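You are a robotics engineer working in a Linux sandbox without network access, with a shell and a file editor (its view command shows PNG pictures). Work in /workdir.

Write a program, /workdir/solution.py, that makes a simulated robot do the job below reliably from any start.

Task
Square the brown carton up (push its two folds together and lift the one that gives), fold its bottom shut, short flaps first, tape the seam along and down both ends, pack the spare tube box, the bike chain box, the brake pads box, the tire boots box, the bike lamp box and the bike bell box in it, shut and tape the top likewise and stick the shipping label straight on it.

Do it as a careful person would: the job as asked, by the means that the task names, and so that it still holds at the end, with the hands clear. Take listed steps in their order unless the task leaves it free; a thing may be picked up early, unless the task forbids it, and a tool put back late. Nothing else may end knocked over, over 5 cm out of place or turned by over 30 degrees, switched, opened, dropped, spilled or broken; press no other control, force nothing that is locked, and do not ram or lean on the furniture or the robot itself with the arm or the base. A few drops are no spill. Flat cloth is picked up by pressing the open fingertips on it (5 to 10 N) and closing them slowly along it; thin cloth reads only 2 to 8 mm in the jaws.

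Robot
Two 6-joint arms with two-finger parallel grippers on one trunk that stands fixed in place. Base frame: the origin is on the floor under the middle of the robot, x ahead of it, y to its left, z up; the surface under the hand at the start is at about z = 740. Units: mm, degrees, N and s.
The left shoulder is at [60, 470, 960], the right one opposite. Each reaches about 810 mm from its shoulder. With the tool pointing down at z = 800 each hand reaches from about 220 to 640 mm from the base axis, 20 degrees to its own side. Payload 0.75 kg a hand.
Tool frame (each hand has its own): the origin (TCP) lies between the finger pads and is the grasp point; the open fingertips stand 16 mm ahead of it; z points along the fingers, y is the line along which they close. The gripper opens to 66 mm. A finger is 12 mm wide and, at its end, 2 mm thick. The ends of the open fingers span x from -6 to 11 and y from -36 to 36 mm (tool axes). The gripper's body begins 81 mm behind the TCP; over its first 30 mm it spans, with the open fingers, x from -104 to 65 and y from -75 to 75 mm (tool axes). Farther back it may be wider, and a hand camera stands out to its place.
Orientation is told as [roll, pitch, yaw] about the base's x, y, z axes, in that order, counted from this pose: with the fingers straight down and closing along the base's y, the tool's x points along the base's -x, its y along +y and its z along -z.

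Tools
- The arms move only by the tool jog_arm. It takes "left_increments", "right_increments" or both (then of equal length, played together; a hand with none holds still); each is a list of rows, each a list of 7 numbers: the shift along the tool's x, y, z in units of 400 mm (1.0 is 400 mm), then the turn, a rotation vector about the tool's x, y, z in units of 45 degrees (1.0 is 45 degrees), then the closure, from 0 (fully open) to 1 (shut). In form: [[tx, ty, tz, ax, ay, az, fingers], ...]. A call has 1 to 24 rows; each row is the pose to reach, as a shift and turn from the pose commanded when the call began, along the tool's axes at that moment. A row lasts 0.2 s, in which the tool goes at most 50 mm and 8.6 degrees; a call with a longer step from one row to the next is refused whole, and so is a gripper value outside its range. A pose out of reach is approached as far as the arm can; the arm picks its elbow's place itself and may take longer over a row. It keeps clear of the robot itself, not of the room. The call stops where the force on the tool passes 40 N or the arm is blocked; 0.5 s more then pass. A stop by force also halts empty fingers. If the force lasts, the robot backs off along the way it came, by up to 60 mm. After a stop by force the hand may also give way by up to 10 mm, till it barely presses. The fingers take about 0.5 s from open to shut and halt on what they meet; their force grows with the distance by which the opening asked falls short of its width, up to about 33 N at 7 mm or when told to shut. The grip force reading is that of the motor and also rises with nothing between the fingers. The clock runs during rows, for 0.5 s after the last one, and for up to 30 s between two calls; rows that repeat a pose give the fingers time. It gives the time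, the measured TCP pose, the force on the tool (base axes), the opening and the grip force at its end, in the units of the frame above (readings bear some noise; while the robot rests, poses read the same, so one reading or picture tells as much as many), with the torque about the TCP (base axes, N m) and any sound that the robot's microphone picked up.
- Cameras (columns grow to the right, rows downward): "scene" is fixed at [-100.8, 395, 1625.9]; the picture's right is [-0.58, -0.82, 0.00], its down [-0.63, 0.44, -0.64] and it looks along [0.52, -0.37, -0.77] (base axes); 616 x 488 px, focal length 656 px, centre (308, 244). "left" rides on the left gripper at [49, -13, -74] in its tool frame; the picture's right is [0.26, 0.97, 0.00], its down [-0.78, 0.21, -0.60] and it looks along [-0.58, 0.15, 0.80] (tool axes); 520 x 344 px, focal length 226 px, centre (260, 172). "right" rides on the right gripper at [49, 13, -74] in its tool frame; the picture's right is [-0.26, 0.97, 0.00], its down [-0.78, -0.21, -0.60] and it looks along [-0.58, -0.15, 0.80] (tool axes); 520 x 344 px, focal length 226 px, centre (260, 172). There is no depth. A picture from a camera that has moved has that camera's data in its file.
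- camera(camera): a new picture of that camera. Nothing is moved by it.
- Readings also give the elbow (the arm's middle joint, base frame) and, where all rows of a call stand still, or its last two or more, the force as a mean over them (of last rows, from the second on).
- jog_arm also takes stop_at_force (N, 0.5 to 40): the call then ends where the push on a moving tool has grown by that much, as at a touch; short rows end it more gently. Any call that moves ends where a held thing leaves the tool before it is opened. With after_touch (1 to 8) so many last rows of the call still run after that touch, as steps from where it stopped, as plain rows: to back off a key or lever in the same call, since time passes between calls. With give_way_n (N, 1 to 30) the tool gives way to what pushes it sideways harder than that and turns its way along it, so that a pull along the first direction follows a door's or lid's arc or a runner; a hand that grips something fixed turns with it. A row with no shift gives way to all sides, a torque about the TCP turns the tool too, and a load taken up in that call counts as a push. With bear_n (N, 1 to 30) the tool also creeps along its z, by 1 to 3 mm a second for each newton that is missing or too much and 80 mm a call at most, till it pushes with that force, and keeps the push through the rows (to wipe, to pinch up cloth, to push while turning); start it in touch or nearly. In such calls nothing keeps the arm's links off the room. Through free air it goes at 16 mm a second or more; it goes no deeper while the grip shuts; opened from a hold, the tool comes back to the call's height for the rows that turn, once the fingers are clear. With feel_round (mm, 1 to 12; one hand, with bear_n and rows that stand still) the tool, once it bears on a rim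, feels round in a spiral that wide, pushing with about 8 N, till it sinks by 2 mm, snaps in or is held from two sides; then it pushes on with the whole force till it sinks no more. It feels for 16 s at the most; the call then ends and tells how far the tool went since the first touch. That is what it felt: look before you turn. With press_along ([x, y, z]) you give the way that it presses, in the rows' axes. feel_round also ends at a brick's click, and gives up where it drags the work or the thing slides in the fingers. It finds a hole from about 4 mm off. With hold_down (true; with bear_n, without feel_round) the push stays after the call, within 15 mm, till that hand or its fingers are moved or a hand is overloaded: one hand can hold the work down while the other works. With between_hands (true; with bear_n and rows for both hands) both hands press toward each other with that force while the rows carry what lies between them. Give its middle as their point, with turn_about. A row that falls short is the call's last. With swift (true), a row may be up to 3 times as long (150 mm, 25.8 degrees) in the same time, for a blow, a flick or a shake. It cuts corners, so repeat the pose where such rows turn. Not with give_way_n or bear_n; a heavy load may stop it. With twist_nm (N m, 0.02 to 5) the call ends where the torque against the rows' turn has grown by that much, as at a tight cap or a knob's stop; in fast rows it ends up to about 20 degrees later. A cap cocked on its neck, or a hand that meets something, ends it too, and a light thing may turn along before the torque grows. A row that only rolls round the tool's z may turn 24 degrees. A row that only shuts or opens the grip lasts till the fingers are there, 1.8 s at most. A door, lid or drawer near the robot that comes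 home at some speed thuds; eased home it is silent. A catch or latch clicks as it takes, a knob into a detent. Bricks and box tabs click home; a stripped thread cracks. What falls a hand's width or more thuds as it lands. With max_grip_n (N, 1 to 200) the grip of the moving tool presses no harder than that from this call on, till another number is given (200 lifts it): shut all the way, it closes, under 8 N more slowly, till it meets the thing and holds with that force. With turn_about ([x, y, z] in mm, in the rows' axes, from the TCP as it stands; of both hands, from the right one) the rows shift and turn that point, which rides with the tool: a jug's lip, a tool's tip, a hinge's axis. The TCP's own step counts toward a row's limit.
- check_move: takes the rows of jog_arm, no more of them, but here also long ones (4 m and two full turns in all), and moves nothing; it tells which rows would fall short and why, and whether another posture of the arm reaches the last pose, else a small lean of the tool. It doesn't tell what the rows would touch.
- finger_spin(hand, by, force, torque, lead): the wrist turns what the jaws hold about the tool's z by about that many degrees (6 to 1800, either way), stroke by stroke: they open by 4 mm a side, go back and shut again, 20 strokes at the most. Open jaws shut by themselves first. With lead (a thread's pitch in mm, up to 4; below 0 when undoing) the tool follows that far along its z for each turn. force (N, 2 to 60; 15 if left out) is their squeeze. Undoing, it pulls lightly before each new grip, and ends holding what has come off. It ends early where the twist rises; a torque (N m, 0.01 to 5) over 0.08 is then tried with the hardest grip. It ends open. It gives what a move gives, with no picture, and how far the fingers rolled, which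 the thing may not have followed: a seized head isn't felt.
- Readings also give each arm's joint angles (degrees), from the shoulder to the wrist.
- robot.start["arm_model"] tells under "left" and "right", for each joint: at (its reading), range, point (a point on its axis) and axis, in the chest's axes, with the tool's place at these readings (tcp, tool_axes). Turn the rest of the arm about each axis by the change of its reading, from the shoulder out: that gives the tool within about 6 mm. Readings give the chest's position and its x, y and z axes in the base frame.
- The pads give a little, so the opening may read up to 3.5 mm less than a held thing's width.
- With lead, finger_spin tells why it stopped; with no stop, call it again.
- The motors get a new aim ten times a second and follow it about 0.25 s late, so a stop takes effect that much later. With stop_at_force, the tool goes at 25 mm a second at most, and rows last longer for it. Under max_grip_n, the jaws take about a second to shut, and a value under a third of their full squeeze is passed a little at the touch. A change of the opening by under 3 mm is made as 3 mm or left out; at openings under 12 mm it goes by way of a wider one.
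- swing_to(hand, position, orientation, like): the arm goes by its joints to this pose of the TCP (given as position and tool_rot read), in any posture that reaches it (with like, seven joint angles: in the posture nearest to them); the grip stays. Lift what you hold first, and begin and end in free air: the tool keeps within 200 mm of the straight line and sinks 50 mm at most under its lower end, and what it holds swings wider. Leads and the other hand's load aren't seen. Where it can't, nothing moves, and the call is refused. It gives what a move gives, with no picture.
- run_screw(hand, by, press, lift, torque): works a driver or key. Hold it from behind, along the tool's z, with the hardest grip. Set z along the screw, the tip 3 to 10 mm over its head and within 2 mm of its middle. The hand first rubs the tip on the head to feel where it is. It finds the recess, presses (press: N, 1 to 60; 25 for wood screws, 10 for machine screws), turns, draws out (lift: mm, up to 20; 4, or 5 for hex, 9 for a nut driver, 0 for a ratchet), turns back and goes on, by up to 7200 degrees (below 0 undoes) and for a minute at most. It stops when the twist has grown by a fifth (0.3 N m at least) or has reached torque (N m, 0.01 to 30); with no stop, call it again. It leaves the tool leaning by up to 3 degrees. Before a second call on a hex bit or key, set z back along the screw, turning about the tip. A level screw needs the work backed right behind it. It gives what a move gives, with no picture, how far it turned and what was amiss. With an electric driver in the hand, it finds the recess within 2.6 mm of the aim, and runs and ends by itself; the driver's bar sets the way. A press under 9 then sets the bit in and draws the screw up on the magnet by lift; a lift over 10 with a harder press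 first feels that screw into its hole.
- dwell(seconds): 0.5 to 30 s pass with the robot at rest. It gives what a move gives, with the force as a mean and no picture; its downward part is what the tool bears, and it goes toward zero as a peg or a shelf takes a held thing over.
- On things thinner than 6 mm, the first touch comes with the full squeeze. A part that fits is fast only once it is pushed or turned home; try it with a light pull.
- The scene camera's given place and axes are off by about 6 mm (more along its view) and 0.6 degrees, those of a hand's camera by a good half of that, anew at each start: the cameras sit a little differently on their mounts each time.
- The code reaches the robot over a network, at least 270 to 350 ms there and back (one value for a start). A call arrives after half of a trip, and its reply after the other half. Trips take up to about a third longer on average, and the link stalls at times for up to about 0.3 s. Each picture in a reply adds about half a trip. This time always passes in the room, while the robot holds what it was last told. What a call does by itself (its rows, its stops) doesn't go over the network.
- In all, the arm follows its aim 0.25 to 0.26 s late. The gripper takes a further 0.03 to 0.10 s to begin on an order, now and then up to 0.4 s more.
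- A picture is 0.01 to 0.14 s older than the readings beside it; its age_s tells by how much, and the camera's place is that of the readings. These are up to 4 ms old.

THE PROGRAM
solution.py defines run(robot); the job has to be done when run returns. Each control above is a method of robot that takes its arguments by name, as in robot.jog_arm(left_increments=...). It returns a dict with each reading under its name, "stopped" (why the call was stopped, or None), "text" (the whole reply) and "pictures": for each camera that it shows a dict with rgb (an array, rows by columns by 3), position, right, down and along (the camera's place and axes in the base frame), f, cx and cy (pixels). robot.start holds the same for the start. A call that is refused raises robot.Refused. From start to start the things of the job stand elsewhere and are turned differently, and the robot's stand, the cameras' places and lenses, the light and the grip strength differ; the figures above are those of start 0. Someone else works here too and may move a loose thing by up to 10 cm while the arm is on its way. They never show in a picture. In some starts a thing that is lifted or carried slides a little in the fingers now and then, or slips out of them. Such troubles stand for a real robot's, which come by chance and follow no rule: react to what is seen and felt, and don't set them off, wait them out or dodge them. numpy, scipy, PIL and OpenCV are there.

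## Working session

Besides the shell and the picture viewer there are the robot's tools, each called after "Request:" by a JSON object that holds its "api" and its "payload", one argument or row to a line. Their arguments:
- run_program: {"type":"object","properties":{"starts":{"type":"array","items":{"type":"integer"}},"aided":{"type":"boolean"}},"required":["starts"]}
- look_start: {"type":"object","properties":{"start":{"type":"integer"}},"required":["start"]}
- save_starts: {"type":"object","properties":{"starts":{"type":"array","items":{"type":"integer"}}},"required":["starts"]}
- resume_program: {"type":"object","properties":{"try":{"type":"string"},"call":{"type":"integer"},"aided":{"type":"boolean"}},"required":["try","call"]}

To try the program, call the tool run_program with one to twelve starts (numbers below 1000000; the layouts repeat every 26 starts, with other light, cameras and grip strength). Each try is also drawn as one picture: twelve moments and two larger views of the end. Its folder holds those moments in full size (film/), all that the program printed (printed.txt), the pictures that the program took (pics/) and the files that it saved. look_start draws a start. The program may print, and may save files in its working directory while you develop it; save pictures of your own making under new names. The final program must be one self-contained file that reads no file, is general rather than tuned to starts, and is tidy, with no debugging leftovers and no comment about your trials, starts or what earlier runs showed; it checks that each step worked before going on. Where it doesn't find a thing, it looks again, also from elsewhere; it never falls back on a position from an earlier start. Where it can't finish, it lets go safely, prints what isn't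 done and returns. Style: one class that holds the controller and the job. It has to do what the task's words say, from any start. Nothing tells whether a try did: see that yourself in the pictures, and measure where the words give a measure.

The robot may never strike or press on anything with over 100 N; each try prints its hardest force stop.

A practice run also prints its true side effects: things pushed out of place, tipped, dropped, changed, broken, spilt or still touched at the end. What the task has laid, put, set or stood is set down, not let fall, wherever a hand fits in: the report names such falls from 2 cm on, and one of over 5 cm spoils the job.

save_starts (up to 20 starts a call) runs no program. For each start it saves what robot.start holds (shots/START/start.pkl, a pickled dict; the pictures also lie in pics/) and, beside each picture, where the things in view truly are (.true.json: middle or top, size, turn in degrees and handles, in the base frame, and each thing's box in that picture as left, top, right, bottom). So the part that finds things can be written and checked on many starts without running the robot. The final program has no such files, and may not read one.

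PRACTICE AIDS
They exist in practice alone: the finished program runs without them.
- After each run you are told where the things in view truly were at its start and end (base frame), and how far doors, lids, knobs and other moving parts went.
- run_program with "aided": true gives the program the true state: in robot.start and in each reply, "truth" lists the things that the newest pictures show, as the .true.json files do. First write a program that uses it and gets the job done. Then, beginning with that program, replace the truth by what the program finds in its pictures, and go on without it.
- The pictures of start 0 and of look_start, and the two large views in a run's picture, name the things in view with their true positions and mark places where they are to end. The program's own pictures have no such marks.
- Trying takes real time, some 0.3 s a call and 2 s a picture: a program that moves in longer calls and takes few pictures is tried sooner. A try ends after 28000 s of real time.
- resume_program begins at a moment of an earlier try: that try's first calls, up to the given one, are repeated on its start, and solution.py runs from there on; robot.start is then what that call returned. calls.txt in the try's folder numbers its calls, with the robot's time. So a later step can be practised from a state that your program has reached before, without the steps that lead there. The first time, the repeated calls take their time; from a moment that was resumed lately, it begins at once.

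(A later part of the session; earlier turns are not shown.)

```bash
cd /workdir && cat src/p1_ctl.py
```

```text
class Packer:
    """The controller of both arms, their eyes, and the job."""

    def __init__(self, robot):
        self.robot = robot
        self.reading = robot.start
        self.sounds = []
        self.arms = {h: SimpleNamespace(offset=np.zeros(6), q=self.joints(h), sent=self.read_pose(h), play=np.zeros(6),
                                        grip=0.0, push=np.zeros(3), contact=TIP, load=None, cargo=None)
                     for h in HANDS}
        self.things = {'table': [block(np.eye(4), [500, 0, TABLE - 50], [2000, 2000, 100])],
                       'platform': [block(np.eye(4), [0, 0, 735], [350, 1200, 204])]}
        self.mounts, self.casts = {camera: np.zeros(6) for camera in (*HANDS, 'scene')}, {}
        self.boxes, self.packed = {}, {}
        self.flat = self.carton = self.doubt = self.gun = self.gun_home = self.held = self.label = self.pinch = None
        self.opened, self.skew, self.depth, self.flaps = 0, 0, WALL + FLAP, np.zeros(4)

    # ---------------------------------------------------------------------------------------------- controller

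    def call(self, name, **arguments):
        reply = getattr(self.robot, name)(**arguments)
        if 'left_position' in reply:
            self.reading = reply
        if reply.get('heard'):
            self.sounds.append(str(reply['heard']))
        return reply

    def heard(self, sound):
        return ' '.join(self.sounds).count(sound)

    def wait(self, seconds):
        self.call('dwell', seconds=seconds)

    def joints(self, hand):
        return np.delete(self.reading[hand + '_joint angles'], 2)

    def read_pose(self, hand):
        R = Rotation.from_euler('xyz', self.reading[hand + '_tool_rot'], degrees=True).as_matrix()
        return pose(self.reading[hand + '_position'], R @ DOWN)

    def gap(self, hand):
        return self.reading[hand + '_finger_gap']

    def where(self, hand):
        """Where the tool truly is."""
        q = self.joints(hand)
        return forward(hand, q + self.arms[hand].offset) @ inv(forward(hand, q)) @ self.read_pose(hand)

    def aim(self, hand):
        """Where the tool is meant to be."""
        return forward(hand, self.arms[hand].q)

    def lag(self, hand):
        return (self.aim(hand) - self.where(hand))[:3, 3]

    def order(self, hand, q, play, push):
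        """The joint angles to ask for, so that the soft arm comes to q and pushes with that force."""
        arm = self.arms[hand]
        forces = [(push, arm.contact)] + ([(9.81 * arm.load[0] * Z, arm.load[1])] if arm.load else [])
        return q - arm.offset - SAG * own_weight(hand, q) + PLAY * play + YIELD * torques(hand, q, forces)

    def go(self, paths=None, speed=30, rate=6, push=None, grip=None, rows=1, hold=0, **options):
        """Moves the hands together along their paths, at most speed mm and rate degrees a row.

        push gives the force that a hand is to reach on the way, grip its closure. A stop raises an error, unless
        stop_at_force asks for it; then the result is True.
        """
        paths = {h: list(p) if isinstance(p, list) else [p] for h, p in (paths or {}).items()}
        push, grip = push or {}, grip or {}
        for hand in (*push, *grip):
            paths.setdefault(hand, [self.aim(hand)])
        legs = max(map(len, paths.values()))
        paths = {h: [self.aim(h)] + p + p[-1:] * (legs - len(p)) for h, p in paths.items()}
        poses = {h: [] for h in paths}
        for i in range(legs):
            ends = [p[i:i + 2] for p in paths.values()]
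            n = max(rows, *(stretch(A, B, speed, rate) for A, B in ends))
            for hand, (A, B) in zip(paths, ends):
                poses[hand] += between(A, B, n)
        return self.follow({h: trace(h, p, self.arms[h].q) for h, p in poses.items()}, push, grip, hold, options)

    def set_grip(self, closure, *hands):
        """Opens or shuts empty fingers."""
        grip = {hand: closure for hand in hands or HANDS if self.arms[hand].grip != closure}
        if grip:
            self.go(grip=grip, hold=3)

    def bend(self, hand, q, speed=25):
        """Goes straight in the joints to q, easing in and out, at about speed mm a row."""
        start = self.arms[hand].q
        shares = (1 - np.cos(np.linspace(0, np.pi, math.ceil(sweep(q - start) / speed) + 3)[1:])) / 2
        self.follow({hand: start + np.outer(shares, q - start)}, {}, {}, 0, {})

    def follow(self, angles, push, grip, hold, options):
        steps = {h: self.steps(h, a, push.get(h), hold) for h, a in angles.items()}
        for i in reversed(range(max(map(len, steps.values())))):
            ends = {h: (s[i - 1][0] if i else self.arms[h].sent, s[i][0]) for h, s in steps.items()}
            n = max(stretch(A, B, 45, 8) for A, B in ends.values())
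            for hand, some in steps.items():
                some[i:i + 1] = [(T, *some[i][1:]) for T in between(*ends[hand], n)]
        for hand, closure in grip.items():
            self.arms[hand].grip = closure
        while any(steps.values()):
            if self.send({h: s[:24] for h, s in steps.items()}, options):
                return True
            steps = {h: s[24:] for h, s in steps.items()}
        return False

    def steps(self, hand, angles, push, hold):
        arm = self.arms[hand]
        if angles is None or spare_range(angles - arm.offset) < 0.5:
            raise RuntimeError(f'the {hand} arm cannot follow its path')
        change = 0 if push is None else push - arm.push
        steps, last, play = [], arm.q, arm.play
        for i, q in enumerate(angles):
            last, play = q, np.clip(play + (q - last) / 0.25, -1, 1)
            force = arm.push + change * (i + 1) / len(angles)
            steps.append((forward(hand, self.order(hand, q, play, force)), q, play, force))
        return steps + steps[-1:] * hold

    def send(self, steps, options):
        increments = {}
        for hand, some in steps.items():
            arm = self.arms[hand]
            moves = [inv(arm.sent) @ step[0] for step in some]
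            increments[hand + '_increments'] = [
                [*map(float, M[:3, 3] / 400), *map(float, rotvec(M[:3, :3]) / 45), float(arm.grip)] for M in moves]
        reply = self.call('jog_arm', **increments, **options)
        for hand, some in steps.items():
            arm = self.arms[hand]
            arm.sent, arm.q, arm.play, arm.push = some[-1]
        if reply['stopped'] or any('out of reach' in key for key in reply):
            short = max(norm(self.where(hand)[:3, 3] - self.aim(hand)[:3, 3]) for hand in steps)
            for hand in steps:
                arm = self.arms[hand]
                arm.sent, arm.q, arm.push = self.read_pose(hand), self.joints(hand) + arm.offset, np.zeros(3)
            if 'stop_at_force' not in options and (reply['stopped'] or short > 20):
                raise RuntimeError(f"a move was cut short ({reply['stopped'] or 'out of reach'})")
        return bool(reply['stopped'])

    def swing(self, hand, q):
        """Goes straight in the joints to q in short swings; unlike rows, these can pass a straight wrist."""
        arm = self.arms[hand]
        arm.play, arm.push = np.clip(arm.play + (q - arm.q) / 0.25, -1, 1), np.zeros(3)
        for goal in np.linspace(arm.q, q, math.ceil(sweep(q - arm.q) / 90) + 1)[1:]:
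            asked = self.order(hand, goal, arm.play, arm.push)
            T = forward(hand, asked)
            angles = Rotation.from_matrix(T[:3, :3] @ DOWN).as_euler('xyz', degrees=True)
            try:
                reply = self.call('swing_to', hand=hand, position=T[:3, 3].tolist(), orientation=angles.tolist(),
                                  like=np.insert(asked, 2, 0).tolist())
            except self.robot.Refused:
                self.bend(hand, goal, 8)
                continue
            arm.sent, arm.q = T, goal
            if reply['stopped']:
                arm.sent, arm.q = self.read_pose(hand), self.joints(hand) + arm.offset
                raise RuntimeError(f"a swing was cut short ({reply['stopped']})")

    # ------------------------------------------------------------------------------------------------ planning

    def world(self, *without):
        return [b for name, blocks in self.things.items() if name not in without for b in blocks]

    def other_arm(self, hand):
        other = HANDS[hand == 'left']
        held = gun_blocks(self.aim(other) @ self.held) if other == 'right' and self.held is not None else []
        return arm_blocks(other, self.arms[other].q) + held

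    def room(self, hand, q, blocks, gap=0, bare=0):
        """How far the hand, its cargo and the forearm keep from the blocks."""
        T, points, _ = chain(hand, q)
        shape, cargo = hand_shape(hand, gap, bare), self.arms[hand].cargo
        if cargo is not None:
            shape = np.vstack([shape, cargo])
        near = [b for b in blocks if distance(place(T, [[0, 0, -80]]), [b]) < 300]
        return min(distance(place(T, shape), near), distance(np.linspace(points[2], points[3], 8), blocks) - 32)

    def plan(self, hand, ways, blocks, gap=0, bare=25, here=False, enough=20, least=0):
        """Of the ways ({key: path}) the one with most ease and room: its key, path, first posture and score."""
        arm, options = self.arms[hand], []
        for key, path in ways.items():
            poses = dense(path)
            for q in [arm.q] if here else inverse(hand, path[0]):
                angles = trace(hand, poses, q)
                spare = least if angles is None else ease(angles - arm.offset)
                if spare > least:
                    options.append((min(spare, enough) + spare / 50 - np.abs(angles[0] - arm.q).sum() / 300, key, angles))
        best = None
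        for bound, key, angles in sorted(options, key=lambda option: -option[0]):
            if best and bound < best.score:
                break
            score = bound
            for q in angles[::-1]:
                score = min(score, 1.5 * self.room(hand, q, blocks, gap, bare) + bound / 50)
                if score < (best.score if best else least - 3):
                    break
            else:
                best = SimpleNamespace(key=key, path=ways[key], q=angles[0], score=score)
        if not best:
            raise RuntimeError(f'the {hand} arm finds no free way')
        return best

    def route(self, hand, start, goal):
        """Postures between which the arm can swing straight from start to goal, well clear of all things."""
        blocks, gap = self.world() + self.other_arm(hand), 10 * round(self.gap(hand) / 10)
        ends = [(p, self.room(hand, p, blocks, gap)) for p in (start, goal)]
        chance = np.random.default_rng(0)

        @functools.lru_cache(None)
        def free(a, b, wanted):
            return all(self.room(hand, p, blocks, gap) > min(wanted, *(room - 3 + sweep(p - q) / 12 for q, room in ends))
                       for p in np.linspace(a, b, math.ceil(sweep(np.subtract(b, a)) / 35) + 2))

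        def exits(q, wanted):
            back = -forward(hand, q)[:3, 2]
            firsts = [[q]] + [[q, nudged(hand, q, by)] for by in (90 * Z, 70 * back, 50 * (back + Z))]
            changes = [[-out, -by, -by / 4, 0, 0, 0] for by, out in ((12, 0), (25, 0), (25, 20), (40, 0), (50, 30))]
            changes += list(chance.normal([-5, -25, -5, 0, 0, 0], [20, 15, 15, 30, 30, 30], (6, 6)))
            ways = firsts + [way + [way[-1] + change] for way in firsts for change in changes]
            ways = [[tuple(np.clip(p, RANGE[:, 0] + 8, RANGE[:, 1] - 8)) if i else tuple(p) for i, p in enumerate(way)]
                    for way in ways]
            return [way for way in ways if all(free(a, b, wanted) for a, b in zip(way, way[1:]))]

        for wanted in (25, 12, 12, 6, 6):
            if free(tuple(start), tuple(goal), wanted):
                return [goal]
            routes = [out + back[::-1] for out, back in itertools.product(exits(start, wanted), exits(goal, wanted))]
            for stops in sorted(routes, key=lambda r: sum(map(sweep, np.diff(r, axis=0))) + 60 * len(r))[:600]:
                if all(free(a, b, wanted) for a, b in zip(stops, stops[1:])):
                    return np.array(stops[1:])
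        raise RuntimeError(f'the {hand} arm finds no way through the air')

    def travel(self, hand, q):
        """Brings the arm through free air to the posture q."""
        arm = self.arms[hand]
        if sweep(q - arm.q) < 1:
            return
        for stop in self.route(hand, arm.q, q):
            line = np.linspace(arm.q, stop, 60)
            for straight, part in itertools.groupby(line, lambda p: abs(p[4] - arm.offset[4]) < 10):
                (self.swing if straight else self.bend)(hand, list(part)[-1])

    def park(self, *hands):
        """Takes the hands aside, where they watch the middle of the table, and opens them if they are empty."""
        for hand in hands or HANDS:
            self.travel(hand, WATCH)
            if self.arms[hand].cargo is None:
                self.set_grip(0, hand)

    def face(self, hand, point, sights, far):
        """A shot of a point along one of the lines of sight, past the hand's open fingers."""
        gaze, ways = axes([-0.33, 0.09 * SIDE[hand], 0.94], X), {}
        for (i, sight), roll in itertools.product(enumerate(sights), range(0, 360, 20)):
            R = axes(sight, X + 0.01 * Y) @ rz(roll) @ gaze.T
            ways[i, roll] = [pose(point - far * unit(sight) - R @ [49, -13 * SIDE[hand], -74], R)]
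        plan = self.plan(hand, ways, self.world() + self.other_arm(hand), 66, 0, enough=30, least=8)
        self.set_grip(0, hand)
        self.travel(hand, plan.q)
        return self.shoot(hand)

    def both(self, plans):
        """Brings both hands to the start of their plans; where one is in the other's way, it goes first."""
        for order in (HANDS, HANDS[::-1]):
            first, second = order
            if self.room(first, plans[first].q, self.other_arm(first)) > 30:
                break
        else:
            self.park(second)
        self.travel(first, plans[first].q)
        self.travel(second, plans[second].q)
```

```bash
cd /workdir && cat src/p2_see.py
```

```text
    # -------------------------------------------------------------------------------------------------- seeing

    def shoot(self, camera):
        """A new picture with its colours balanced on table and card, and with what the arms hide in it."""
        picture = self.call('camera', camera=camera)['pictures'][camera]
        shot = SimpleNamespace(camera=camera, rgb=np.float32(picture['rgb']), f=picture['f'],
                               centre=np.array([picture['cx'], picture['cy']]) - 0.5,
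                               told=pose(picture['position'], axes(picture['along'], picture['right'])),
                               joints={hand: self.joints(hand) for hand in HANDS})
        logs = np.log(cv2.GaussianBlur(shot.rgb, (0, 0), 0.8) + 4)
        tints = logs[..., ::2] - logs[..., 1:2]
        self.casts[camera] = self.casts.get(camera, 0) + cast_votes(tints)
        cast = CASTS[list(np.unravel_index(self.casts[camera].argmax(), self.casts[camera].shape))]
        tints = (tints - cast) @ [1, 1j]
        shot.hue, shot.chroma = np.angle(tints, deg=True), np.abs(tints)
        shot.chroma[logs.max(2) < np.where(shot.chroma < 0.13, 5.05, 3.6)] = -1
        table = painted(shot, ['table'])
        light = logs[..., 1] - np.median(np.r_[logs[table, 1], 5])
        shot.chroma[table & (light > 0.36)], shot.chroma[table & (light < -0.8)] = 0.5, -1
        shot.hidden = np.zeros(shot.hue.shape, bool)
        for hand in HANDS:
            if hand == camera:
                fingers = [place(self.read_pose(hand), finger) for finger in finger_parts(self.gap(hand))]
                shot.hidden |= covered(shot, shot.told, fingers, 2)
            else:
                arm = corners(arm_blocks(hand, shot.joints[hand] + self.arms[hand].offset))
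                shot.hidden |= covered(shot, self.eye(shot), arm, 5)
        dark = np.uint8(logs.max(2) < 4.1)
        shot.hidden |= cv2.dilate(dark & cv2.dilate(np.uint8(shot.hidden), np.ones((21, 21))), np.ones((3, 3))) > 0
        return shot

    def eye(self, shot):
        """Where the camera truly was."""
        mount = self.mounts[shot.camera]
        eye = shot.told @ pose(mount[:3], rot(mount[3:]))
        if shot.camera not in HANDS:
            return eye
        hand, q = shot.camera, shot.joints[shot.camera]
        return forward(hand, q + self.arms[hand].offset) @ inv(forward(hand, q)) @ eye

    def watch(self):
        """Shots of the middle of the table from all cameras."""
        self.park()
        return [self.shoot(camera) for camera in (*HANDS, 'scene')]

    def calibrate(self, shots):
        """Finds the errors of the joints and of the cameras' mounts from the flat carton's outline in all shots."""
        parts, before = flat_parts(), {hand: arm.offset for hand, arm in self.arms.items()}
        regions = [~painted(shot, ['table']) for shot in shots]
        charts = [~shot.hidden * (1.0 * painted(shot, ['card']) - ~region) for shot, region in zip(shots, regions)]
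        flat = search(shots, [self.eye(shot) for shot in shots], charts, parts, TABLE)
        if flat is None:
            return False
        flat = flat if flat[0, 0] > 0 else moved(flat, [0, -160, 180])

        def scene(x):
            self.arms['left'].offset, self.arms['right'].offset, *mounts = np.split(x[3:], 5)
            self.mounts = dict(zip(self.mounts, mounts))
            placed = [place(moved(flat, x), part) for part in parts]
            return [(self.eye(shot), placed) for shot in shots]

        spread = [50, 50, 20] + [1, 0.4, 0.4, 2.5, 1.5, 3.5] * 2 + [2, 2, 2, 0.3, 0.3, 0.3] * 2 + [4, 4, 8, 0.5, 0.5, 0.5]
        x, hits = fit(shots, regions, scene, spread, (30, 30, 24, 16, 10, 6, 4, 3))
        for hand, arm in self.arms.items():
            arm.q = arm.q + arm.offset - before[hand]
        self.set_flat(moved(flat, x))
        return hits.sum() > max(500, len(hits) / 2)

    def charts(self, shots, paints, mixed=False, without=()):
        """Where in each shot a thing of these colours can be, and how much each pixel speaks for or against it.

        A mixed thing has other colours as well, and is told from the table alone. The things named in `without` are
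        not looked at.
        """
        others = corners([b for name in without for b in self.things.get(name, [])])
        regions, charts = [], []
        for shot in shots:
            own = painted(shot, paints)
            regions.append(~painted(shot, ['table']) if mixed else binary_closing(own, iterations=2) | own)
            charts.append(np.where(shot.hidden | covered(shot, self.eye(shot), others), 0, 1.0 * own - ~regions[-1]))
        return regions, charts

    def locate(self, shots, parts, paints, height, near=None, least=0.3, **colouring):
        """The level pose of a thing of this shape and colour and the share of its outline that is seen; or None and 0."""
        eyes, (regions, charts) = [self.eye(shot) for shot in shots], self.charts(shots, paints, **colouring)
        best, most = (None, 0), 0
        for attempt in range(near is None, 4):
            rough = search(shots, eyes, charts, parts, height, near) if attempt else near
            if rough is None:
                break

            def scene(x):
                return [(eye, [place(moved(rough, x), part) for part in parts]) for eye in eyes]

            x, hits = fit(shots, regions, scene, [20, 20, 10], (12, 8, 5, 3, 3))
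            share = hits.sum() / (len(hits) + 10)
            masks = [covered(shot, *view) & (chart > 0) for shot, view, chart in zip(shots, scene(x), charts)]
            merit = share ** 2 * (sum(mask.sum() for mask in masks) - 20)
            self.note_fit(attempt, share, x)
            if share > least and merit > most:
                best, most = (moved(rough, x), share), merit
                if share > 0.55:
                    break
            if attempt:
                charts = [chart - mask for chart, mask in zip(charts, masks)]
        return best

    def match_card(self, shots, near, shape, spread):
        """Lays shape(x) on the card at a level pose. Gives the share of its outline that is seen, its pose, and x."""
        eyes = [self.eye(shot) for shot in shots]

        def scene(x):
            parts = [place(moved(near, x), part) for part in shape(x[3:])]
            return [(eye, parts) for eye in eyes]

        x, hits = fit(shots, self.charts(shots, CARD)[0], scene, [20, 20, 10, *spread], (14, 10, 6, 4, 3))
        self.note_fit('card', hits.sum() / (len(hits) + 20), x)
        return hits.sum() / (len(hits) + 20), moved(near, x), x[3:]

    def set_flat(self, flat, opened=0):
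        """Notes the pose of the carton that is not yet square, and how far it is opened."""
        (c, s), self.flat, self.opened = cos_sin(opened), flat, opened
        self.things['flat'] = [block(flat, [0, -up * c, 6 + up * s], [262, 230, 13]) for up in range(0, 161, 40)]

    def see_flat(self, shots):
        """Notes where the carton that is not yet square lies; once it has been pushed, also how far it is open."""
        flat, most = self.locate(shots, flat_parts(), ['card'], TABLE, self.flat, mixed=True)
        opened = 0
        for guess in (88, 68, 48, 28, 12) if self.opened else ():
            near, _ = self.locate(shots, sleeve_parts(guess), CARD, TABLE, self.flat, 0.1, without=['gun'])
            if near is not None:
                near = moved(near, [0, 0, 180 * (near[0, 0] < 0)])
                share, near, x = self.match_card(shots, near, lambda x: sleeve_parts(guess + x[0]), [10])
                if share > most:
                    most, flat, opened = share, near, guess + x[0]
            if most > 0.6:
                break
        if most > 0.35:
            self.set_flat(flat if flat[0, 0] > 0 else moved(flat, [0, -160, 180]), opened * (opened > 6))
        return most > 0.35

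    def match_carton(self, shots, carton):
        """The share of the erected carton's outline that is seen near this pose, its pose, its skew and its flaps."""
        level = pose([*place(carton, (self.rise() - self.depth) / 2 * Z)[:2], TABLE])
        local, flaps, (_, charts) = inv(level) @ carton, self.flaps, self.charts(shots, CARD, without=['gun'])
        level, _ = self.locate(shots, carton_parts(local, self.depth, flaps), CARD, TABLE, level, 0.1, without=['gun'])
        if level is None:
            return 0, carton, 0, flaps
        level = moved(level, [0, 0, 180 * (level[0, 0] < 0)])

        def shape(x):
            return carton_parts(local @ pose([0, 0, 0], np.array([rz(x[0]) @ X, Y, Z]).T), self.depth, flaps + x[1:])

        def cover(angles):
            parts = carton_parts(level @ local, self.depth, angles)
            return (sum(chart[covered(shot, self.eye(shot), parts, 0)].sum() for shot, chart in zip(shots, charts))
                    - 60 * math.sqrt(np.abs(angles - flaps).sum()))

        for i in (2, 3, 0, 1):
            flaps = max([flaps] + [np.where(np.arange(4) == i, angle, flaps) for angle in range(-45, 91, 15)], key=cover)
        share, level, x = self.match_card(shots, level, shape, [2, 6, 6, 6, 6])
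        return share, level @ local, x[0], flaps + x[1:]

    def see_carton(self, shots):
        """Notes where the erected carton is, how far its walls are out of square and how its upper flaps stand."""
        best = self.match_carton(shots, self.carton)
        if self.doubt is not None and best[0] < 0.7:
            best = max(best, self.match_carton(shots, self.doubt), key=lambda match: match[0])
        share, carton, skew, flaps = best
        if share > 0.42:
            self.doubt, self.skew = None, skew
            self.set_carton(carton, flaps)
        return share > 0.42

    def see_box(self, name, shots):
        others = [other for other in self.things if other in (*BOXES, *CARTON, 'flat', 'gun') and other != name]
        box, _ = self.locate(shots, corners([block(np.eye(4), [0, 0, 0], BOXES[name])]), [BOX_PAINTS[name]],
                             TABLE + BOXES[name][2] / 2, self.boxes.get(name), mixed=True, without=others)
        if box is not None:
            self.set_box(name, box)
        return box is not None

    def shows_box(self, shot, name, box):
        """Whether the box's colour lies where the box should."""
        mask = covered(shot, self.eye(shot), corners([block(box, [0, 0, 0], BOXES[name])]), 0) & ~shot.hidden
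        self.note_fit('shows', painted(shot, [BOX_PAINTS[name]])[mask].sum() / (mask.sum() + 1), [mask.sum()])
        return painted(shot, [BOX_PAINTS[name]])[mask].sum() > mask.sum() / 10

    def see_gun(self, shots):
        gun, _ = self.locate(shots, gun_parts()[:2], ['red', 'orange'], GUN_Z, self.gun)
        if gun is not None:
            self.gun, self.things['gun'] = gun, gun_blocks(gun)
        return gun is not None

    def look_at_gun(self):
        """Notes how the gun sits in the fingers, from that hand's own camera."""
        self.feel_gun()
        shot, hand, (roll, handle, hub) = self.shoot('right'), self.where('right'), gun_parts(-75)
        eye, red, matches = self.eye(shot), painted(shot, ['red']), []
        shot.hidden[:] = False

        def held(x):
            return pose(x[:3], ry(x[3]) @ rot(x[4] * HELD[:3, 2])) @ HELD

        def scene(x):
            return [(eye, [place(hand @ held(x), part) for part in parts]) for parts in ([roll, handle], [handle], [hub])]

        for guess in np.outer((0, 7, 14, -6), [0, 0, 0, 1, 0]) + [-1.5, 0, 1, 0, 0]:
            x, hits = fit([shot] * 3, [red | painted(shot, CARD), red, red], lambda x: scene(guess + x), [4, 1, 1, 5, 1],
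                          (14, 10, 6, 4, 4))
            matches.append((hits.sum() / (len(hits) + 20), guess + x))
        share, x = max(matches, key=lambda match: match[0])
        self.note_fit('held', share, x)
        if share < 0.25 or norm(x[:3]) > 13 or abs(x[3]) > 14:
            raise RuntimeError('the tape gun does not sit well in the fingers')
        self.hold_gun(held(x))

    def feel_gun(self):
        if abs(self.gap('right') - 23) > 4:
            raise RuntimeError('the tape gun is not in the fingers')

    def look_at_label(self, hanging):
        """How the label, which should hang in that frame, truly hangs from the right hand."""
        shots = [self.shoot(camera) for camera in (*HANDS, 'scene')]
        eyes, regions = [self.eye(shot) for shot in shots], self.charts(shots, ['white'])[0]

        def frame(x):
            return hanging @ pose(x[:3], rot(x[3] * rx(-30) @ Z))

        def scene(x):
            return [(eye, [place(frame(x), part) for part in label_parts(*x[4:])]) for eye in eyes]

        matches = []
        for guess in np.outer((0, -10, 10, -20, 20), [0, 0, 0, 1, 0, 0]):
            x, hits = fit(shots, regions, lambda x: scene(guess + x), [3, 3, 1, 5, 5, 2], (14, 10, 6, 4, 3))
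            matches.append((hits.sum() / (len(hits) + 10), guess + x))
        share, x = max(matches, key=lambda match: match[0])
        self.note_fit('label', share, x)
        return frame(x) if share > 0.3 else None

    def see_label(self, shots):
        label, _ = self.locate(shots, corners([block(np.eye(4), [0, 0, 0], [*LABEL, 0.4])]), ['white'], LABEL_Z, self.label,
                               without=['drop'] * (self.label is None))
        if label is not None:
            self.label = moved(label, [0, 0, 180 * (label[0, 0] < 0)])
            self.things['feeder'] = [block(self.label, [26, 0, -38], [120, 118, 75])]
            self.things['label'] = [block(self.label, [0, 0, 0], [*LABEL, 2])]
        return label is not None

    def find(self, what, see, hand, shots):
        """Looks for a thing in the shots, and then from other places over the hand's side of the table."""
        spots = [(x, y * SIDE[hand], TABLE) for x, y in ((480, 250), (680, 450), (450, 0), (380, 450), (680, 200))]
        while not see(shots):
            if not spots:
                raise RuntimeError(f'the {what} is not to be seen')
            with contextlib.suppress(RuntimeError):
                sights = [[x, y, -1] for x in (0, 0.4, 0.8) for y in (-0.4, 0, 0.4)]
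                shots = shots[-2:] + [self.face(hand, np.array(spots.pop(0)), sights, 430)]

    def find_carton(self):
        """Looks for the carton, flat or erected, and gives its pose."""
        self.find('carton', self.see_flat if self.carton is None else self.see_carton, 'left', self.watch())
        return self.flat if self.carton is None else self.carton

    def carton_stays(self):
        """Whether the scene camera plainly shows the carton where it was."""
        shot, erected = self.shoot('scene'), self.carton is not None
        parts = (carton_parts(self.carton, self.depth, self.flaps) if erected
                 else [place(self.flat, part) for part in (sleeve_parts(self.opened) if self.opened else flat_parts())])
        x, hits = fit([shot], [painted(shot, CARD)], lambda x: [(self.eye(shot), [part + [*x, 0] for part in parts])],
                      [10, 10], (5, 3))
        self.note_fit('stays', hits.sum() / (len(hits) + 20), np.r_[x, len(hits)])
        return hits.sum() > 0.4 * (len(hits) + 20) and norm(x) < 6

    def confirm_carton(self, free_hand):
        """Makes sure that the carton still stands where it was."""
        was = self.carton
        if not (self.carton_stays() or self.see_carton([self.shoot(free_hand), self.shoot('scene')])
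                and alike(was, self.carton, 6, 3)):
            raise RuntimeError('the carton has been moved')

    def map_table(self, shots):
        """Finds the table's near edge, and takes all that hides it at the back or ends it at the right as in the way."""
        xs, ys = np.arange(180, 950, 5.0), np.arange(-750, 750, 5.0)
        grid = np.stack(np.meshgrid(xs, ys, [TABLE], indexing='ij'), axis=-1)[:, :, 0]
        bare = np.any([pick(binary_erosion(painted(shot, ['table']) & ~shot.hidden), project(shot, self.eye(shot), grid))
                       for shot in shots], axis=0)
        bare = binary_opening(bare, np.ones((3, 3)))
        self.edge, end = xs[bare.mean(1) > 0.35][0] + 3, ys[bare.mean(0) > 0.25][0]
        self.station = max(400, self.edge + 100)
        self.things['wall'] = [block(np.eye(4), [500, end - 50, 1000], [2000, 100, 2000])]
        for T, half in self.world('table', 'platform', 'wall', 'drop', 'back'):
            bare |= (np.abs(place(inv(T), grid)) < half + 25)[..., :2].all(2)
        backs = np.percentile(np.reshape([xs[line][-1] if line.sum() > 50 else xs[-1] for line in bare.T], (15, -1)), 15, 1)
        self.things['back'] = [block(np.eye(4), [back + lean + 200, y, TABLE], [400, 100, 2 * height])
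                               for back, y in zip(backs, ys.reshape(15, -1).mean(1)) for lean, height in ((0, 140), (50, 275))]
        self.things['drop'] = [block(np.eye(4), [x, 0, TABLE - 1], [1000, 3000, 1])
                               for x in (self.edge - 500, np.median(backs) + 500)]

    def survey(self):
        """Looks the table over with both hands, learns the arms' errors and finds all things."""
        self.things['back'] = [block(np.eye(4), *shape) for shape in (([600, 0, TABLE], [800, 1600, 220]),
                               ([800, 0, TABLE], [400, 1600, 560]), ([500, -650, 1000], [1000, 100, 2000]))]
        for _ in range(3):
            before, views = self.watch(), {hand: [] for hand in HANDS}
            for hand in HANDS:
                for q in SURVEY:
                    self.travel(hand, q)
                    views[hand].append(self.shoot(hand))
                self.park(hand)
            after = self.watch()
            if self.calibrate(before + views['left'] + views['right'] + after) and self.see_flat(before):
                first = self.flat
                if self.see_flat(after) and alike(first, self.flat, 4, 1.5):
                    break
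        else:
            raise RuntimeError('the flat carton is not to be seen')
        shots = views['left'] + views['right'] + after
        self.map_table(shots)
        left, right = (views[hand][-2:] + after for hand in HANDS)
        self.find('tape gun', self.see_gun, 'right', right)
        self.gun_home = self.gun
        self.find('label', self.see_label, 'right', right)
        for name in BOXES:
            self.find(name, functools.partial(self.see_box, name), 'left', left)
        self.map_table(shots)
```

```bash
cd /workdir && cat src/p0_head.py | head -410
```

```text
"""Erects a carton, tapes its bottom, packs six boxes, tapes its top and labels it.

Poses are 4 x 4 matrices in the base frame (mm), angles are in degrees. The carton's pose is that of the middle of
its upper rim, with y along the seam and z out of the opening.
"""
import contextlib
import functools
import itertools
import math
from types import SimpleNamespace

import cv2
import numpy as np
from numpy.linalg import inv, norm
from scipy.ndimage import binary_closing, binary_erosion, binary_opening, correlate1d
from scipy.optimize import least_squares
from scipy.spatial.transform import Rotation

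X, Y, Z = np.eye(3)
HANDS = ('left', 'right')
SIDE = {'left': 1, 'right': -1}
DOWN = np.diag([-1.0, 1.0, -1.0])
TABLE = 740.0

# The arms: joint ranges, and how their joints sag, stick and yield (degrees per N m; degrees; degrees per N m).
RANGE = np.array([[-175, 175], [-104, 70], [2, 178], [-175, 175], [-105, 126], [-175, 175.0]])
SAG = np.array([0, 0.14, 0.12, 0.9, 0.55, 3])
PLAY = np.array([0.15, 0.72, 0.4, 0.25, 0.27, 0.25])
YIELD = np.array([0.87, 0.25, 0.2, 0.8, 0.3, 3])
TIP = np.array([4, 0, 16.0])

# The carton: half its outer width and length, the walls' height, the flaps' depth.
HALF_W, HALF_L, WALL, FLAP = 83.0, 118.0, 101.0, 80.0
CARTON = ('walls', 'short flaps', 'long flaps', 'load')
# The sides of its flaps, the short ones first, and the angles at which they rest: 0 is upright and 90 shut.
SIDES = (Y, -Y, X, -X)
SPLAYED, TUCKED, FOLDED = -46, 100, 52
# Squaring it up, stage by stage: the squeeze, how far it is opened, rocked up and slid, and the hands' tilts.
SQUARING = ((8, 25), (6, 45), (3, 60, 0, 15, (29, 33)), (3, 75, 0, 40, (34, 42)), (3, 85, 0, 70, (45, 48)),
            (2, 92, 0, 80, (48, 50)), (2, 95, 8, 80, (52, 52)), (2, 100, 18, 70, (55, 55)), (2, 110, 25, 70, (55, 55)),
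            (2, 120, 32, 70, (55, 55)), (2, 130, 38, 70, (55, 55)), (2, 140, 44, 70, (55, 55)))

# The tape gun as it lies on its side: x from the handle to the roller, y toward the tape's tail, z up.
ROLLER = np.array([141.5, -50.5, 0])
ROLLER_R = 12.0
GUN_Z = TABLE + 29
GRIP_X, GRIP_Z = -40.0, -4.0
TAB = 46.0
# Its course: the roller's place along and over the seam and the gun's nod, from the far end to the near one.
END, FAR, NEAR = HALF_L + ROLLER_R, 36, -60
COURSE = [(-END - 45, 60, 5), (-END - 20, -24, FAR), (-END, -24, FAR), (-END, 0, FAR - 6), (-HALF_L, 12, 15), (-20, 12, -20),
          (HALF_L - 15, 12, -45), (END, -40, NEAR), (END, -40, -25), (END + 30, -30, -25), (END + 30, 60, -25)]

# The label: its length and width, and its height on the feeder. Its x points from its free end onto the feeder.
LABEL = (114.0, 76.0)
LABEL_Z = TABLE + 75
LABEL_X = -33.0

BOXES = {'spare tube box': (105, 50, 40), 'bike chain box': (100, 52, 24), 'brake pads box': (75, 45, 22),
         'tire boots box': (70, 40, 22), 'bike lamp box': (60, 45, 35), 'bike bell box': (55, 52, 38)}
BOX_PAINTS = dict(zip(BOXES, ('blue', 'red', 'yellow', 'green', 'orange', 'purple')))
# Where each box goes, in this order: across and along the carton, and what it stands on, from the rim. Flat boxes
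# lie at the ends and the rest in the middle, so that the short flaps can swing far in.
STOWAGE = {'bike chain box': (14, 66, -96), 'brake pads box': (20, -64, -96), 'spare tube box': (8, 0, -99),
           'bike bell box': (42, 0, -59), 'bike lamp box': (-23, 0, -59), 'tire boots box': (-28, 0, -24)}

# Colours in the plane of log(red / green) and log(blue / green): direction and its spread, least and most distance.
PAINTS = {'table': (-142, 24, 0.13, 0.37), 'card': (-60, 16, 0.25, 0.62), 'orange': (-58, 17, 0.6, 9),
          'red': (-5, 22, 0.3, 9), 'yellow': (-88, 12, 0.28, 9), 'green': (-135, 22, 0.42, 9), 'blue': (133, 24, 0.3, 9),
          'purple': (60, 22, 0.3, 9), 'white': (0, 181, 0, 0.12)}
CARD = ('card', 'orange')
TABLE_TINT, CARD_TINT, CASTS = (-0.19, -0.15), (0.19, -0.33), np.linspace(-0.2, 0.2, 41)

# The postures from which each arm looks over the table; they differ in every joint, to tell the joints' errors apart.
SURVEY = np.array([[43, 46, 41, 26, 99, 33], [78, 52, 34, -22, 97, 67], [21, -6, 147, -90, -49, 146],
                   [20, 24, 90, -125, -73, -123], [35, -11, 131, 32, 34, -55], [83, -7, 134, -78, 44, -93],
                   [52, 43, 47, -15, 76, -147], [34, 23, 64, -36, 74, -157], [29, 4, 88, -35, 94, -80.0]])
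WATCH = np.array([4, -41, 124, 24, 68, -110.0])


# ---------------------------------------------------------------------------------------------------- geometry

def cos_sin(angle):
    return math.cos(math.radians(angle)), math.sin(math.radians(angle))


def rx(angle):
    c, s = cos_sin(angle)
    return np.array([[1, 0, 0], [0, c, -s], [0, s, c]])


def ry(angle):
    c, s = cos_sin(angle)
    return np.array([[c, 0, s], [0, 1, 0], [-s, 0, c]])


def rz(angle):
    c, s = cos_sin(angle)
    return np.array([[c, -s, 0], [s, c, 0], [0, 0, 1]])


def rot(vector):
    return Rotation.from_rotvec(vector, degrees=True).as_matrix()


def rotvec(R):
    return Rotation.from_matrix(R).as_rotvec(degrees=True)


def wrap(angle, period=360):
    return (angle + period / 2) % period - period / 2


def unit(v):
    return np.asarray(v, float) / norm(v)


def cross(a, b):
    return np.array([a[1] * b[2] - a[2] * b[1], a[2] * b[0] - a[0] * b[2], a[0] * b[1] - a[1] * b[0]], float)


def axes(z, x):
    """The rotation with this z axis and its x axis as near to x as can be."""
    z = unit(z)
    y = unit(cross(z, x))
    return np.array([cross(y, z), y, z]).T


def pose(p, R=np.eye(3)):
    T = np.eye(4)
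    T[:3, :3], T[:3, 3] = R, p
    return T


def place(T, points):
    return np.asarray(points, float) @ T[:3, :3].T + T[:3, 3]


def shift(T, by):
    return pose(T[:3, 3] + by, T[:3, :3])


def turn(T, R, about):
    return pose(about + R @ (T[:3, 3] - about), R @ T[:3, :3])


def blend(A, B, u):
    R = A[:3, :3] @ rot(u * rotvec(A[:3, :3].T @ B[:3, :3]))
    return pose(A[:3, 3] + u * (B[:3, 3] - A[:3, 3]), R)


def stretch(A, B, speed, rate):
    """In how many steps of at most speed mm and rate degrees A becomes B."""
    angle = math.degrees(math.acos(min(1, max(-1, ((A[:3, :3] * B[:3, :3]).sum() - 1) / 2))))
    return max(1, math.ceil(max(norm(B[:3, 3] - A[:3, 3]) / speed, angle / rate) - 1e-4))


def alike(A, B, mm, degrees):
    return stretch(A, B, mm, degrees) == 1


def between(A, B, n):
    return [blend(A, B, k / n) for k in range(1, n)] + [B]


def dense(path):
    return path[:1] + [T for A, B in zip(path, path[1:]) for T in between(A, B, stretch(A, B, 36, 12))]


def yaw_of(T):
    return math.degrees(math.atan2(T[1, 0], T[0, 0]))


def block(T, centre, size):
    """An obstacle: a cuboid with this centre and size in the frame T."""
    return T @ pose(centre), np.array(size) / 2


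def distance(points, blocks):
    """The least distance from any point to any block; below 0 inside one."""
    least = 999.0
    for T, half in blocks:
        d = np.abs((points - T[:3, 3]) @ T[:3, :3]) - half
        d = d[d.max(1) < least]
        if len(d):
            least = min(least, (norm(np.maximum(d, 0), axis=1) + np.minimum(d.max(1), 0)).min())
    return least


def shell(x, y, z, step=13):
    """Points all over a cuboid with these extents."""
    lines = [np.linspace(a, b, int((b - a) / step) + 2) for a, b in (x, y, z)]
    points = np.array(list(itertools.product(*lines)))
    return points[np.any([(points[:, i] == v[0]) | (points[:, i] == v[-1]) for i, v in enumerate(lines)], axis=0)]


# -------------------------------------------------------------------------------------------------------- arms

def chain(hand, q):
    """The tool's pose, and a point on and the direction of each joint's axis."""
    s = -SIDE[hand]
    shoulder = np.array([60, -470 * s, 960.0])
    R1 = rz(s * q[0])
    R3 = R1 @ ry(q[1] + q[2])
    R4 = R3 @ rz(s * q[3])
    R6 = R4 @ ry(q[4]) @ rz(s * q[5])
    elbow = shoulder + R1 @ ry(q[1]) @ [59.6, 0, 300]
    wrist = elbow + 300 * R3[:, 2]
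    return (pose(wrist + 199.7 * R6[:, 2], R6), np.array([shoulder, shoulder, elbow, wrist, wrist, wrist]),
            np.array([s * Z, R1[:, 1], R1[:, 1], s * R3[:, 2], R4[:, 1], s * R6[:, 2]]))


def forward(hand, q):
    return chain(hand, q)[0]


def inverse(hand, T):
    """Both postures of the wrist that reach T; none if it is too far."""
    s = -SIDE[hand]
    w = T[:3, 3] - 199.7 * T[:3, 2] - [60, -470 * s, 960]
    level, upper = math.hypot(w[0], w[1]), math.hypot(59.6, 300)
    reach = math.hypot(level, w[2])
    if not 60 < reach < upper + 299:
        return []
    deg = math.degrees
    crank, pan = deg(math.atan2(59.6, 300)), deg(math.atan2(w[1], w[0]))
    lift = deg(math.atan2(level, w[2]) - math.acos((upper ** 2 + reach ** 2 - 9e4) / (2 * upper * reach))) - crank
    bend = 180 - deg(math.acos((upper ** 2 + 9e4 - reach ** 2) / (600 * upper))) + crank
    M = (rz(pan) @ ry(lift + bend)).T @ T[:3, :3]
    roll, spin = s * deg(math.atan2(M[1, 2], M[0, 2])), s * deg(math.atan2(M[2, 1], -M[2, 0]))
    pitch = deg(math.acos(min(1, max(-1, M[2, 2]))))
    return [np.array([s * pan, lift, bend, roll, pitch, spin]),
            np.array([s * pan, lift, bend, wrap(roll + 180), -pitch, wrap(spin + 180)])]


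def trace(hand, path, q):
    """The joint angles along a path that is begun near q; None if it leaves the arm's reach."""
    angles = []
    for T in path:
        postures = [q + wrap(p - q) for p in inverse(hand, T)]
        if not postures:
            return None
        q = min(postures, key=lambda p: np.abs(p - q).sum())
        angles.append(q)
    return np.array(angles)


def nudged(hand, q, by):
    """The posture nearest to q with the tool shifted, and free to turn a little."""
    goal = forward(hand, q)[:3, 3] + by
    return least_squares(lambda p: np.r_[forward(hand, p)[:3, 3] - goal, (p - q) / 3], q).x


def sweep(change):
    """About how far the hand's parts go (mm) with this change of the joints."""
    return norm(change * np.array([9, 9, 7, 3, 3.5, 2]))


def spare_range(angles):
    return np.minimum(angles - RANGE[:, 0], RANGE[:, 1] - angles).min()


def ease(angles):
    """How many degrees a path keeps from the joints' ends, a stretched elbow and a straight wrist."""
    step = np.abs(np.diff(angles, axis=0)).max(initial=0)
    return min(2 * spare_range(angles) - 4, angles[:, 2].min() - 18, np.abs(angles[:, 4]).min() - 5, 45 - step)


def torques(hand, q, forces):
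    """The joints' torques (N m) from forces, each given with its point in the tool's frame."""
    T, points, directions = chain(hand, q)
    return sum(((np.cross(place(T, at) - points, force) * directions).sum(1) for force, at in forces), np.zeros(6)) / 1e3


def own_weight(hand, q):
    T, points, directions = chain(hand, q)
    shoulder, _, elbow, wrist = points[:4]
    masses = ((0.8, shoulder + 0.7 * (elbow - shoulder), 1), (0.32, elbow + 0.35 * (wrist - elbow), 2),
              (0.41, elbow + 0.85 * (wrist - elbow), 3), (0.12, wrist, 4), (0.7, wrist + T[:3, :3] @ [-8, 0, 85], 5))
    return 9.81e-3 * sum(mass * (np.cross(centre - points, -Z) * directions).sum(1) * (np.arange(6) <= last)
                         for mass, centre, last in masses)


@functools.lru_cache(None)
def hand_shape(hand, gap, bare):
    """Points on a hand that is open by gap, without the last `bare` mm of its fingers."""
    camera = -13 * SIDE[hand]
    parts = [shell((-37, 30), (-75, 75), (-108, -81)), shell((43, 67), (camera - 12, camera + 12), (-97, -73)),
             shell((-125, -60), (-25, 25), (-145, -92)), shell((-35, 35), (-30, 30), (-200, -108), 24)]
    for z in np.arange(16 - bare, -82, -9):
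        k = min(76, 16 - z) / 76
        parts.append([[x, s * y, z] for x in (-1 - 29 * k, 4 - 3 * k, 9 + 23 * k)
                      for y in (gap / 2 + 6.6 * k, gap / 2 + 2 + 32 * k) for s in (1, -1)])
    return np.vstack(parts)


def finger_parts(gap):
    return [np.array([[x, side * (gap / 2 + y), z] for xs, ys, z in (((-1, 9), (0, 2), 16), ((-30, 32), (6, 34), -60))
                      for x in xs for y in ys]) for side in (1, -1)]


def arm_blocks(hand, q):
    """An arm as an obstacle for the other one."""
    T, points, _ = chain(hand, q)
    shoulder, elbow, wrist = points[1:4]
    return [block(T, [0, 0, -32], [50, 90, 96]), block(T, [12, 0, -92], [110, 150, 36]),
            block(T, [-92, 0, -118], [66, 50, 54]), block(T, [0, 0, -165], [70, 64, 120]),
            block(pose((elbow + wrist) / 2, axes(wrist - elbow, Y + 0.01 * X)), [0, 0, 0], [60, 60, 300]),
            block(pose((shoulder + elbow) / 2, axes(elbow - shoulder, Y + 0.01 * X)), [0, 0, 0], [90, 90, 340])]


def tip_at(point, R):
    return pose(point - R @ TIP, R)


def touching(point, normal, R, off=0):
    """Shut fingers, turned by R, that touch a face with this outward normal at point (or stand off it)."""
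    across = np.abs(R.T @ normal)
    return tip_at(point + normal * (off + 5 * across[0] + 2 * across[1]), R)


def chisel(toward, tilt, flip):
    """Fingers that lean by tilt toward a level direction and close in that plane."""
    c, s = cos_sin(tilt)
    return axes(unit(toward) * s - Z * c, flip * cross(Z, toward))


def fork(toward, tilt, flip=1):
    """Fingers that lean likewise but close level; with flip 1 the camera is on their underside."""
    c, s = cos_sin(tilt)
    return axes(unit(toward) * s - Z * c, flip * (-unit(toward) * c - Z * s))


# --------------------------------------------------------------------------------------------------- the carton

def flap_frame(carton, out, angle):
    """On the hinge of the flap on the side `out`: x along the flap, z out of its outer face. 90 is shut."""
    c, s = cos_sin(angle)
    hinge = out * (HALF_W - 1.5) if abs(out[0]) > 0.5 else out * (HALF_L - 1.5) - 3.5 * Z
    return carton @ pose(hinge, axes(out * c + Z * s, Z * c - out * s))


def flap_block(carton, out, angle):
    return block(flap_frame(carton, out, angle), [FLAP / 2, 0, 0], [FLAP, 232 if abs(out[0]) > 0.5 else 160, 3])


def wall_blocks(carton, depth):
    return [block(flap_frame(carton, out, 0), [-depth / 2, 0, 0], [depth, 236 if abs(out[0]) > 0.5 else 166, 3])
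            for out in (X, -X, Y, -Y)]


def on_folds(flat, opened, rocked=0, slid=0, tilts=(29, 26), off=0):
    """Both hands on the folds of the flat carton once it is opened by that angle, rocked up and slid to the right."""
    (c, s), along = cos_sin(opened), flat[:3, 1]
    base = flat @ pose([0, -115 - slid, 3.4], rx(rocked))
    return {'left': tip_at(place(base, [0, 232 + off, -3.4]), chisel(-along, tilts[0], -1)),
            'right': tip_at(place(base, [0, -160 * c - 2 - off, 160 * s + 0.5]), chisel(along, tilts[1], 1))}


def on_wall(carton, out, depth, swing, flip, off, along, skew):
    """Shut fingers on the wall `out`, at a lean where they grip; swing turns the lean away from the carton's -z."""
    c, s = cos_sin(swing)
    lean = -Z * c + cross(out, Z) * s
    R = rot(47 * cross(lean, out)) @ axes(-out, flip * cross(out, lean))
    wall = pose(out * HALF_W) if out[0] else pose(out * HALF_L, rz(skew))
    return carton @ wall @ touching(cross(Z, out) * along - Z * depth, out, R, off)


def box_grip(name, lean, along):
    """The hand across a box, in the box's frame: leaning along it, and that far from its middle."""
    (c, s), height = cos_sin(lean), BOXES[name][2]
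    return tip_at([along + 4 * c, 0, height / 2 - min(height - 9, 20)], axes([s, 0, -c], -X))


def label_grip(side, flip):
    """The hand that pinches the label, turned aside by that angle, in the frame of the hanging label."""
    return tip_at(np.zeros(3), rx(-30) @ rz(side) @ chisel(Y, 90, flip))


# ------------------------------------------------------------------------------------------------- the tape gun

def gun_grip(lean, x, z, skew=0):
    """The hand on the gun's handle, in the gun's frame."""
    c, s = cos_sin(lean)
    return pose([x, -16.5, z], rz(skew) @ axes([s, 0, -c], X))


def gun_pose(roller, travel, nod):
    """The gun with its roller at that point; nod below 0 leans its handle into the level direction of travel."""
    c, s = cos_sin(nod)
    R = axes(cross(Z, travel), -Z * c + travel * s)
    return pose(roller - R @ ROLLER, R)


def gun_blocks(gun):
    roll = [block(gun @ pose([35.5, 10, -2], rz(angle)), [0, 0, 0], [102, 54, 54]) for angle in (0, 60, 120)]
    return [block(gun, [-88, -16.5, 0], [130, 22, 32]), block(gun, [120, -32, -2], [68, 62, 54]), *roll]


HELD = inv(gun_grip(50, GRIP_X - 2, GRIP_Z - 4))
```

```bash
cd /workdir && cat mock2.py | head -80; cat sum.sh; cat build.sh; (timeout 560 python3 mock2.py 21 2>&1 | cut -c1-200 | tail -40)
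```

```text
# offline planning of the whole job on surveyed layouts
import sys,pickle,time,traceback
from job import *
class M(Packer):
    def __init__(s,st):
        class R: Refused=KeyError; start=pickle.load(open('/workdir/shots/21/start.pkl','rb'))
        super().__init__(R); L=pickle.load(open(f'/workdir/lay/{st}.pkl','rb')); off=L.pop('off'); s.__dict__.update(L); s.n=0; s.notes=[]; s.station=max(400,s.edge+100)
        for h in HANDS: a=s.arms[h]; a.offset=off[h]; a.q=WATCH.copy(); a.sent=forward(h,a.q)
    def call(s,name,**k): s.n+=1; return {'stopped':None}
    def where(s,h): return s.aim(h)
    def gap(s,h): return s.w if s.arms[h].grip==1 and s.w and h==s.wh else 66*(1-s.arms[h].grip)
    w=0
    def move_box(s,n,*a): s.w,s.wh=BOXES[n][1],'left'; super().move_box(n,*a); s.w=0
    def seal(s,*a): s.w,s.wh=22,'right'; super().seal(*a); s.w=0
    def bring_nearer(s,n): s.notes.append('NEAR'); super().bring_nearer(n)
    def hover(s,*a): r=super().hover(*a); s.notes.append('%d/%d'%(r[0].score,r[1].score)); return r
    def approach(s,*a): r=super().approach(*a); s.notes.append('%s %d/%d'%(sys._getframe(1).f_code.co_name[:2],r['left'].score,r['right'].score)); return r
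    def slide_for(s,planner,*a):
        super().slide_for(planner,*a); s.notes.append('@%d,%d,%d=%d'%(*s.carton[:2,3],wrap(yaw_of(s.carton),180),s.fitness(s.carton,planner)))
    def carton_stays(s): return True
    def nothing(s,*a,**k): return True
    def heard(s,w): s.k=getattr(s,'k',20)+1; return s.k*(w=='rip')
    def look_at_label(s,h): return h
    def survey(s): s.gun_home=s.gun
    shoot=find=debug=note_fit=look_at_gun=check_box=shows_box=check_label=nothing
if __name__=='__main__':
  for st in sys.argv[1:]:
    s=M(st); t=time.time(); out=[]
    try:
        for name,step in s.steps_of_job(): s.notes.append('|'+name); step()
    except RuntimeError as e: s.notes.append('FAIL %s in %s'%(e,[f.name for f in traceback.extract_tb(e.__traceback__)][-4:]))
    print(st,'%ds %d calls'%(time.time()-t,s.n),*s.notes[1:],flush=True)
#!/bin/bash
# usage: sum.sh NNN : one-glance summary of each try of that run
for R in $(ls -dv runs/$1_*); do echo "$(basename $R): $(grep SAVED $R/log.txt | tail -1)"; grep -E 'TROUBLE|FAILED' $R/log.txt | cut -c1-${W:-230} | sed 's/^/    /'; done
#!/bin/bash
cd /workdir; cat src/p0_head.py src/p0b_pic.py src/p1_ctl.py src/p2_see.py src/p3_job.py > job.py; python3 -m pyflakes job.py 2>/dev/null; python3 -c "import job"
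21 74s 708 calls |square ma 20/20 pu 19/19 |tip ca 12/10 |shut1 @400,-36,-5=4 fo 4/10 ca 19/19 @400,-105,50=19 fo 19/19 |tape1 @400,-105,50=15 |over ca 19/19 @420,-13,0=13 ca 13/14 ca 7/8 |open ca 19/
```

```bash
cd /workdir && (timeout 560 python3 mock2.py 7 21 > o1.txt 2>&1 & timeout 560 python3 mock2.py 8 3 > o2.txt 2>&1; wait; cat o1.txt o2.txt | cut -c1-900 | head -30)
```

```text
7 114s 809 calls |square ma 19/15 pu 19/19 |tip ca 10/9 |shut1 @468,-36,-10=0 fo 0/9 ca 15/17 @458,-105,50=19 fo 19/19 |tape1 ca 19/19 @439,-105,45=9 |over ca 19/19 @488,10,0=6 ca 8/6 ca 8/11 |open ca 16/16 @434,50,-49=1 sp 16/10 |chain NEAR 3/-1 20/15 |pads 20/19 |tube NEAR 14/12 20/8 |bell 13/12 |lamp 20/20 |boots 20/20 |look |shut2 ca 17/19 @458,0,-25=15 fo 19/15 ca 14/19 ca 11/19 ca 4/19 @467,0,-55=8 fo 19/8 |tape2 ca 13/18 @451,-105,45=11 |label @451,-105,45=9 |gun |check
21 75s 708 calls |square ma 20/20 pu 19/19 |tip ca 12/10 |shut1 @400,-36,-5=4 fo 4/10 ca 19/19 @400,-105,50=19 fo 19/19 |tape1 @400,-105,50=15 |over ca 19/19 @420,-13,0=13 ca 13/14 ca 7/8 |open ca 19/8 @376,0,-45=15 sp 15/19 |chain 19/15 |pads 9/9 |tube 20/8 |bell 19/20 |lamp 19/20 |boots 16/16 |look |shut2 @376,0,-45=10 fo 19/10 ca 19/19 @400,0,-52=19 fo 19/19 |tape2 ca 14/18 @400,-120,45=15 |label @400,-120,45=15 |gun |check
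8 92s 719 calls |square ma 19/19 pu 19/19 |tip ca 11/9 |shut1 @400,-36,0=4 fo 4/10 ca 19/19 @400,-105,50=19 fo 19/19 |tape1 @400,-105,50=12 |over ca 19/19 @400,-13,0=11 ca 11/11 ca 7/8 |open ca 19/15 @400,25,-49=15 sp 15/19 |chain 19/15 |pads 6/9 |tube 19/8 |bell 19/20 |lamp 19/20 |boots 20/20 |look |shut2 @400,25,-49=8 fo 8/11 @400,25,-49=13 fo 19/13 |tape2 ca 17/18 @400,-105,45=12 |label @400,-105,45=17 |gun |check
3 77s 702 calls |square ma 20/19 pu 19/19 |tip ca 10/12 |shut1 @423,-36,0=4 fo 4/10 ca 19/19 @413,-105,50=19 fo 19/19 |tape1 @413,-105,50=13 |over ca 17/19 @443,-35,0=8 ca 9/8 ca 9/10 |open ca 19/18 @394,0,-45=5 sp 15/19 |chain NEAR 18/19 11/15 |pads 16/9 |tube 20/8 |bell 19/19 |lamp 19/20 |boots 20/20 |look |shut2 @394,0,-45=9 fo 9/10 @394,0,-45=11 fo 19/11 |tape2 ca 10/9 @406,-120,45=16 |label @406,-120,45=14 |gun |check
```

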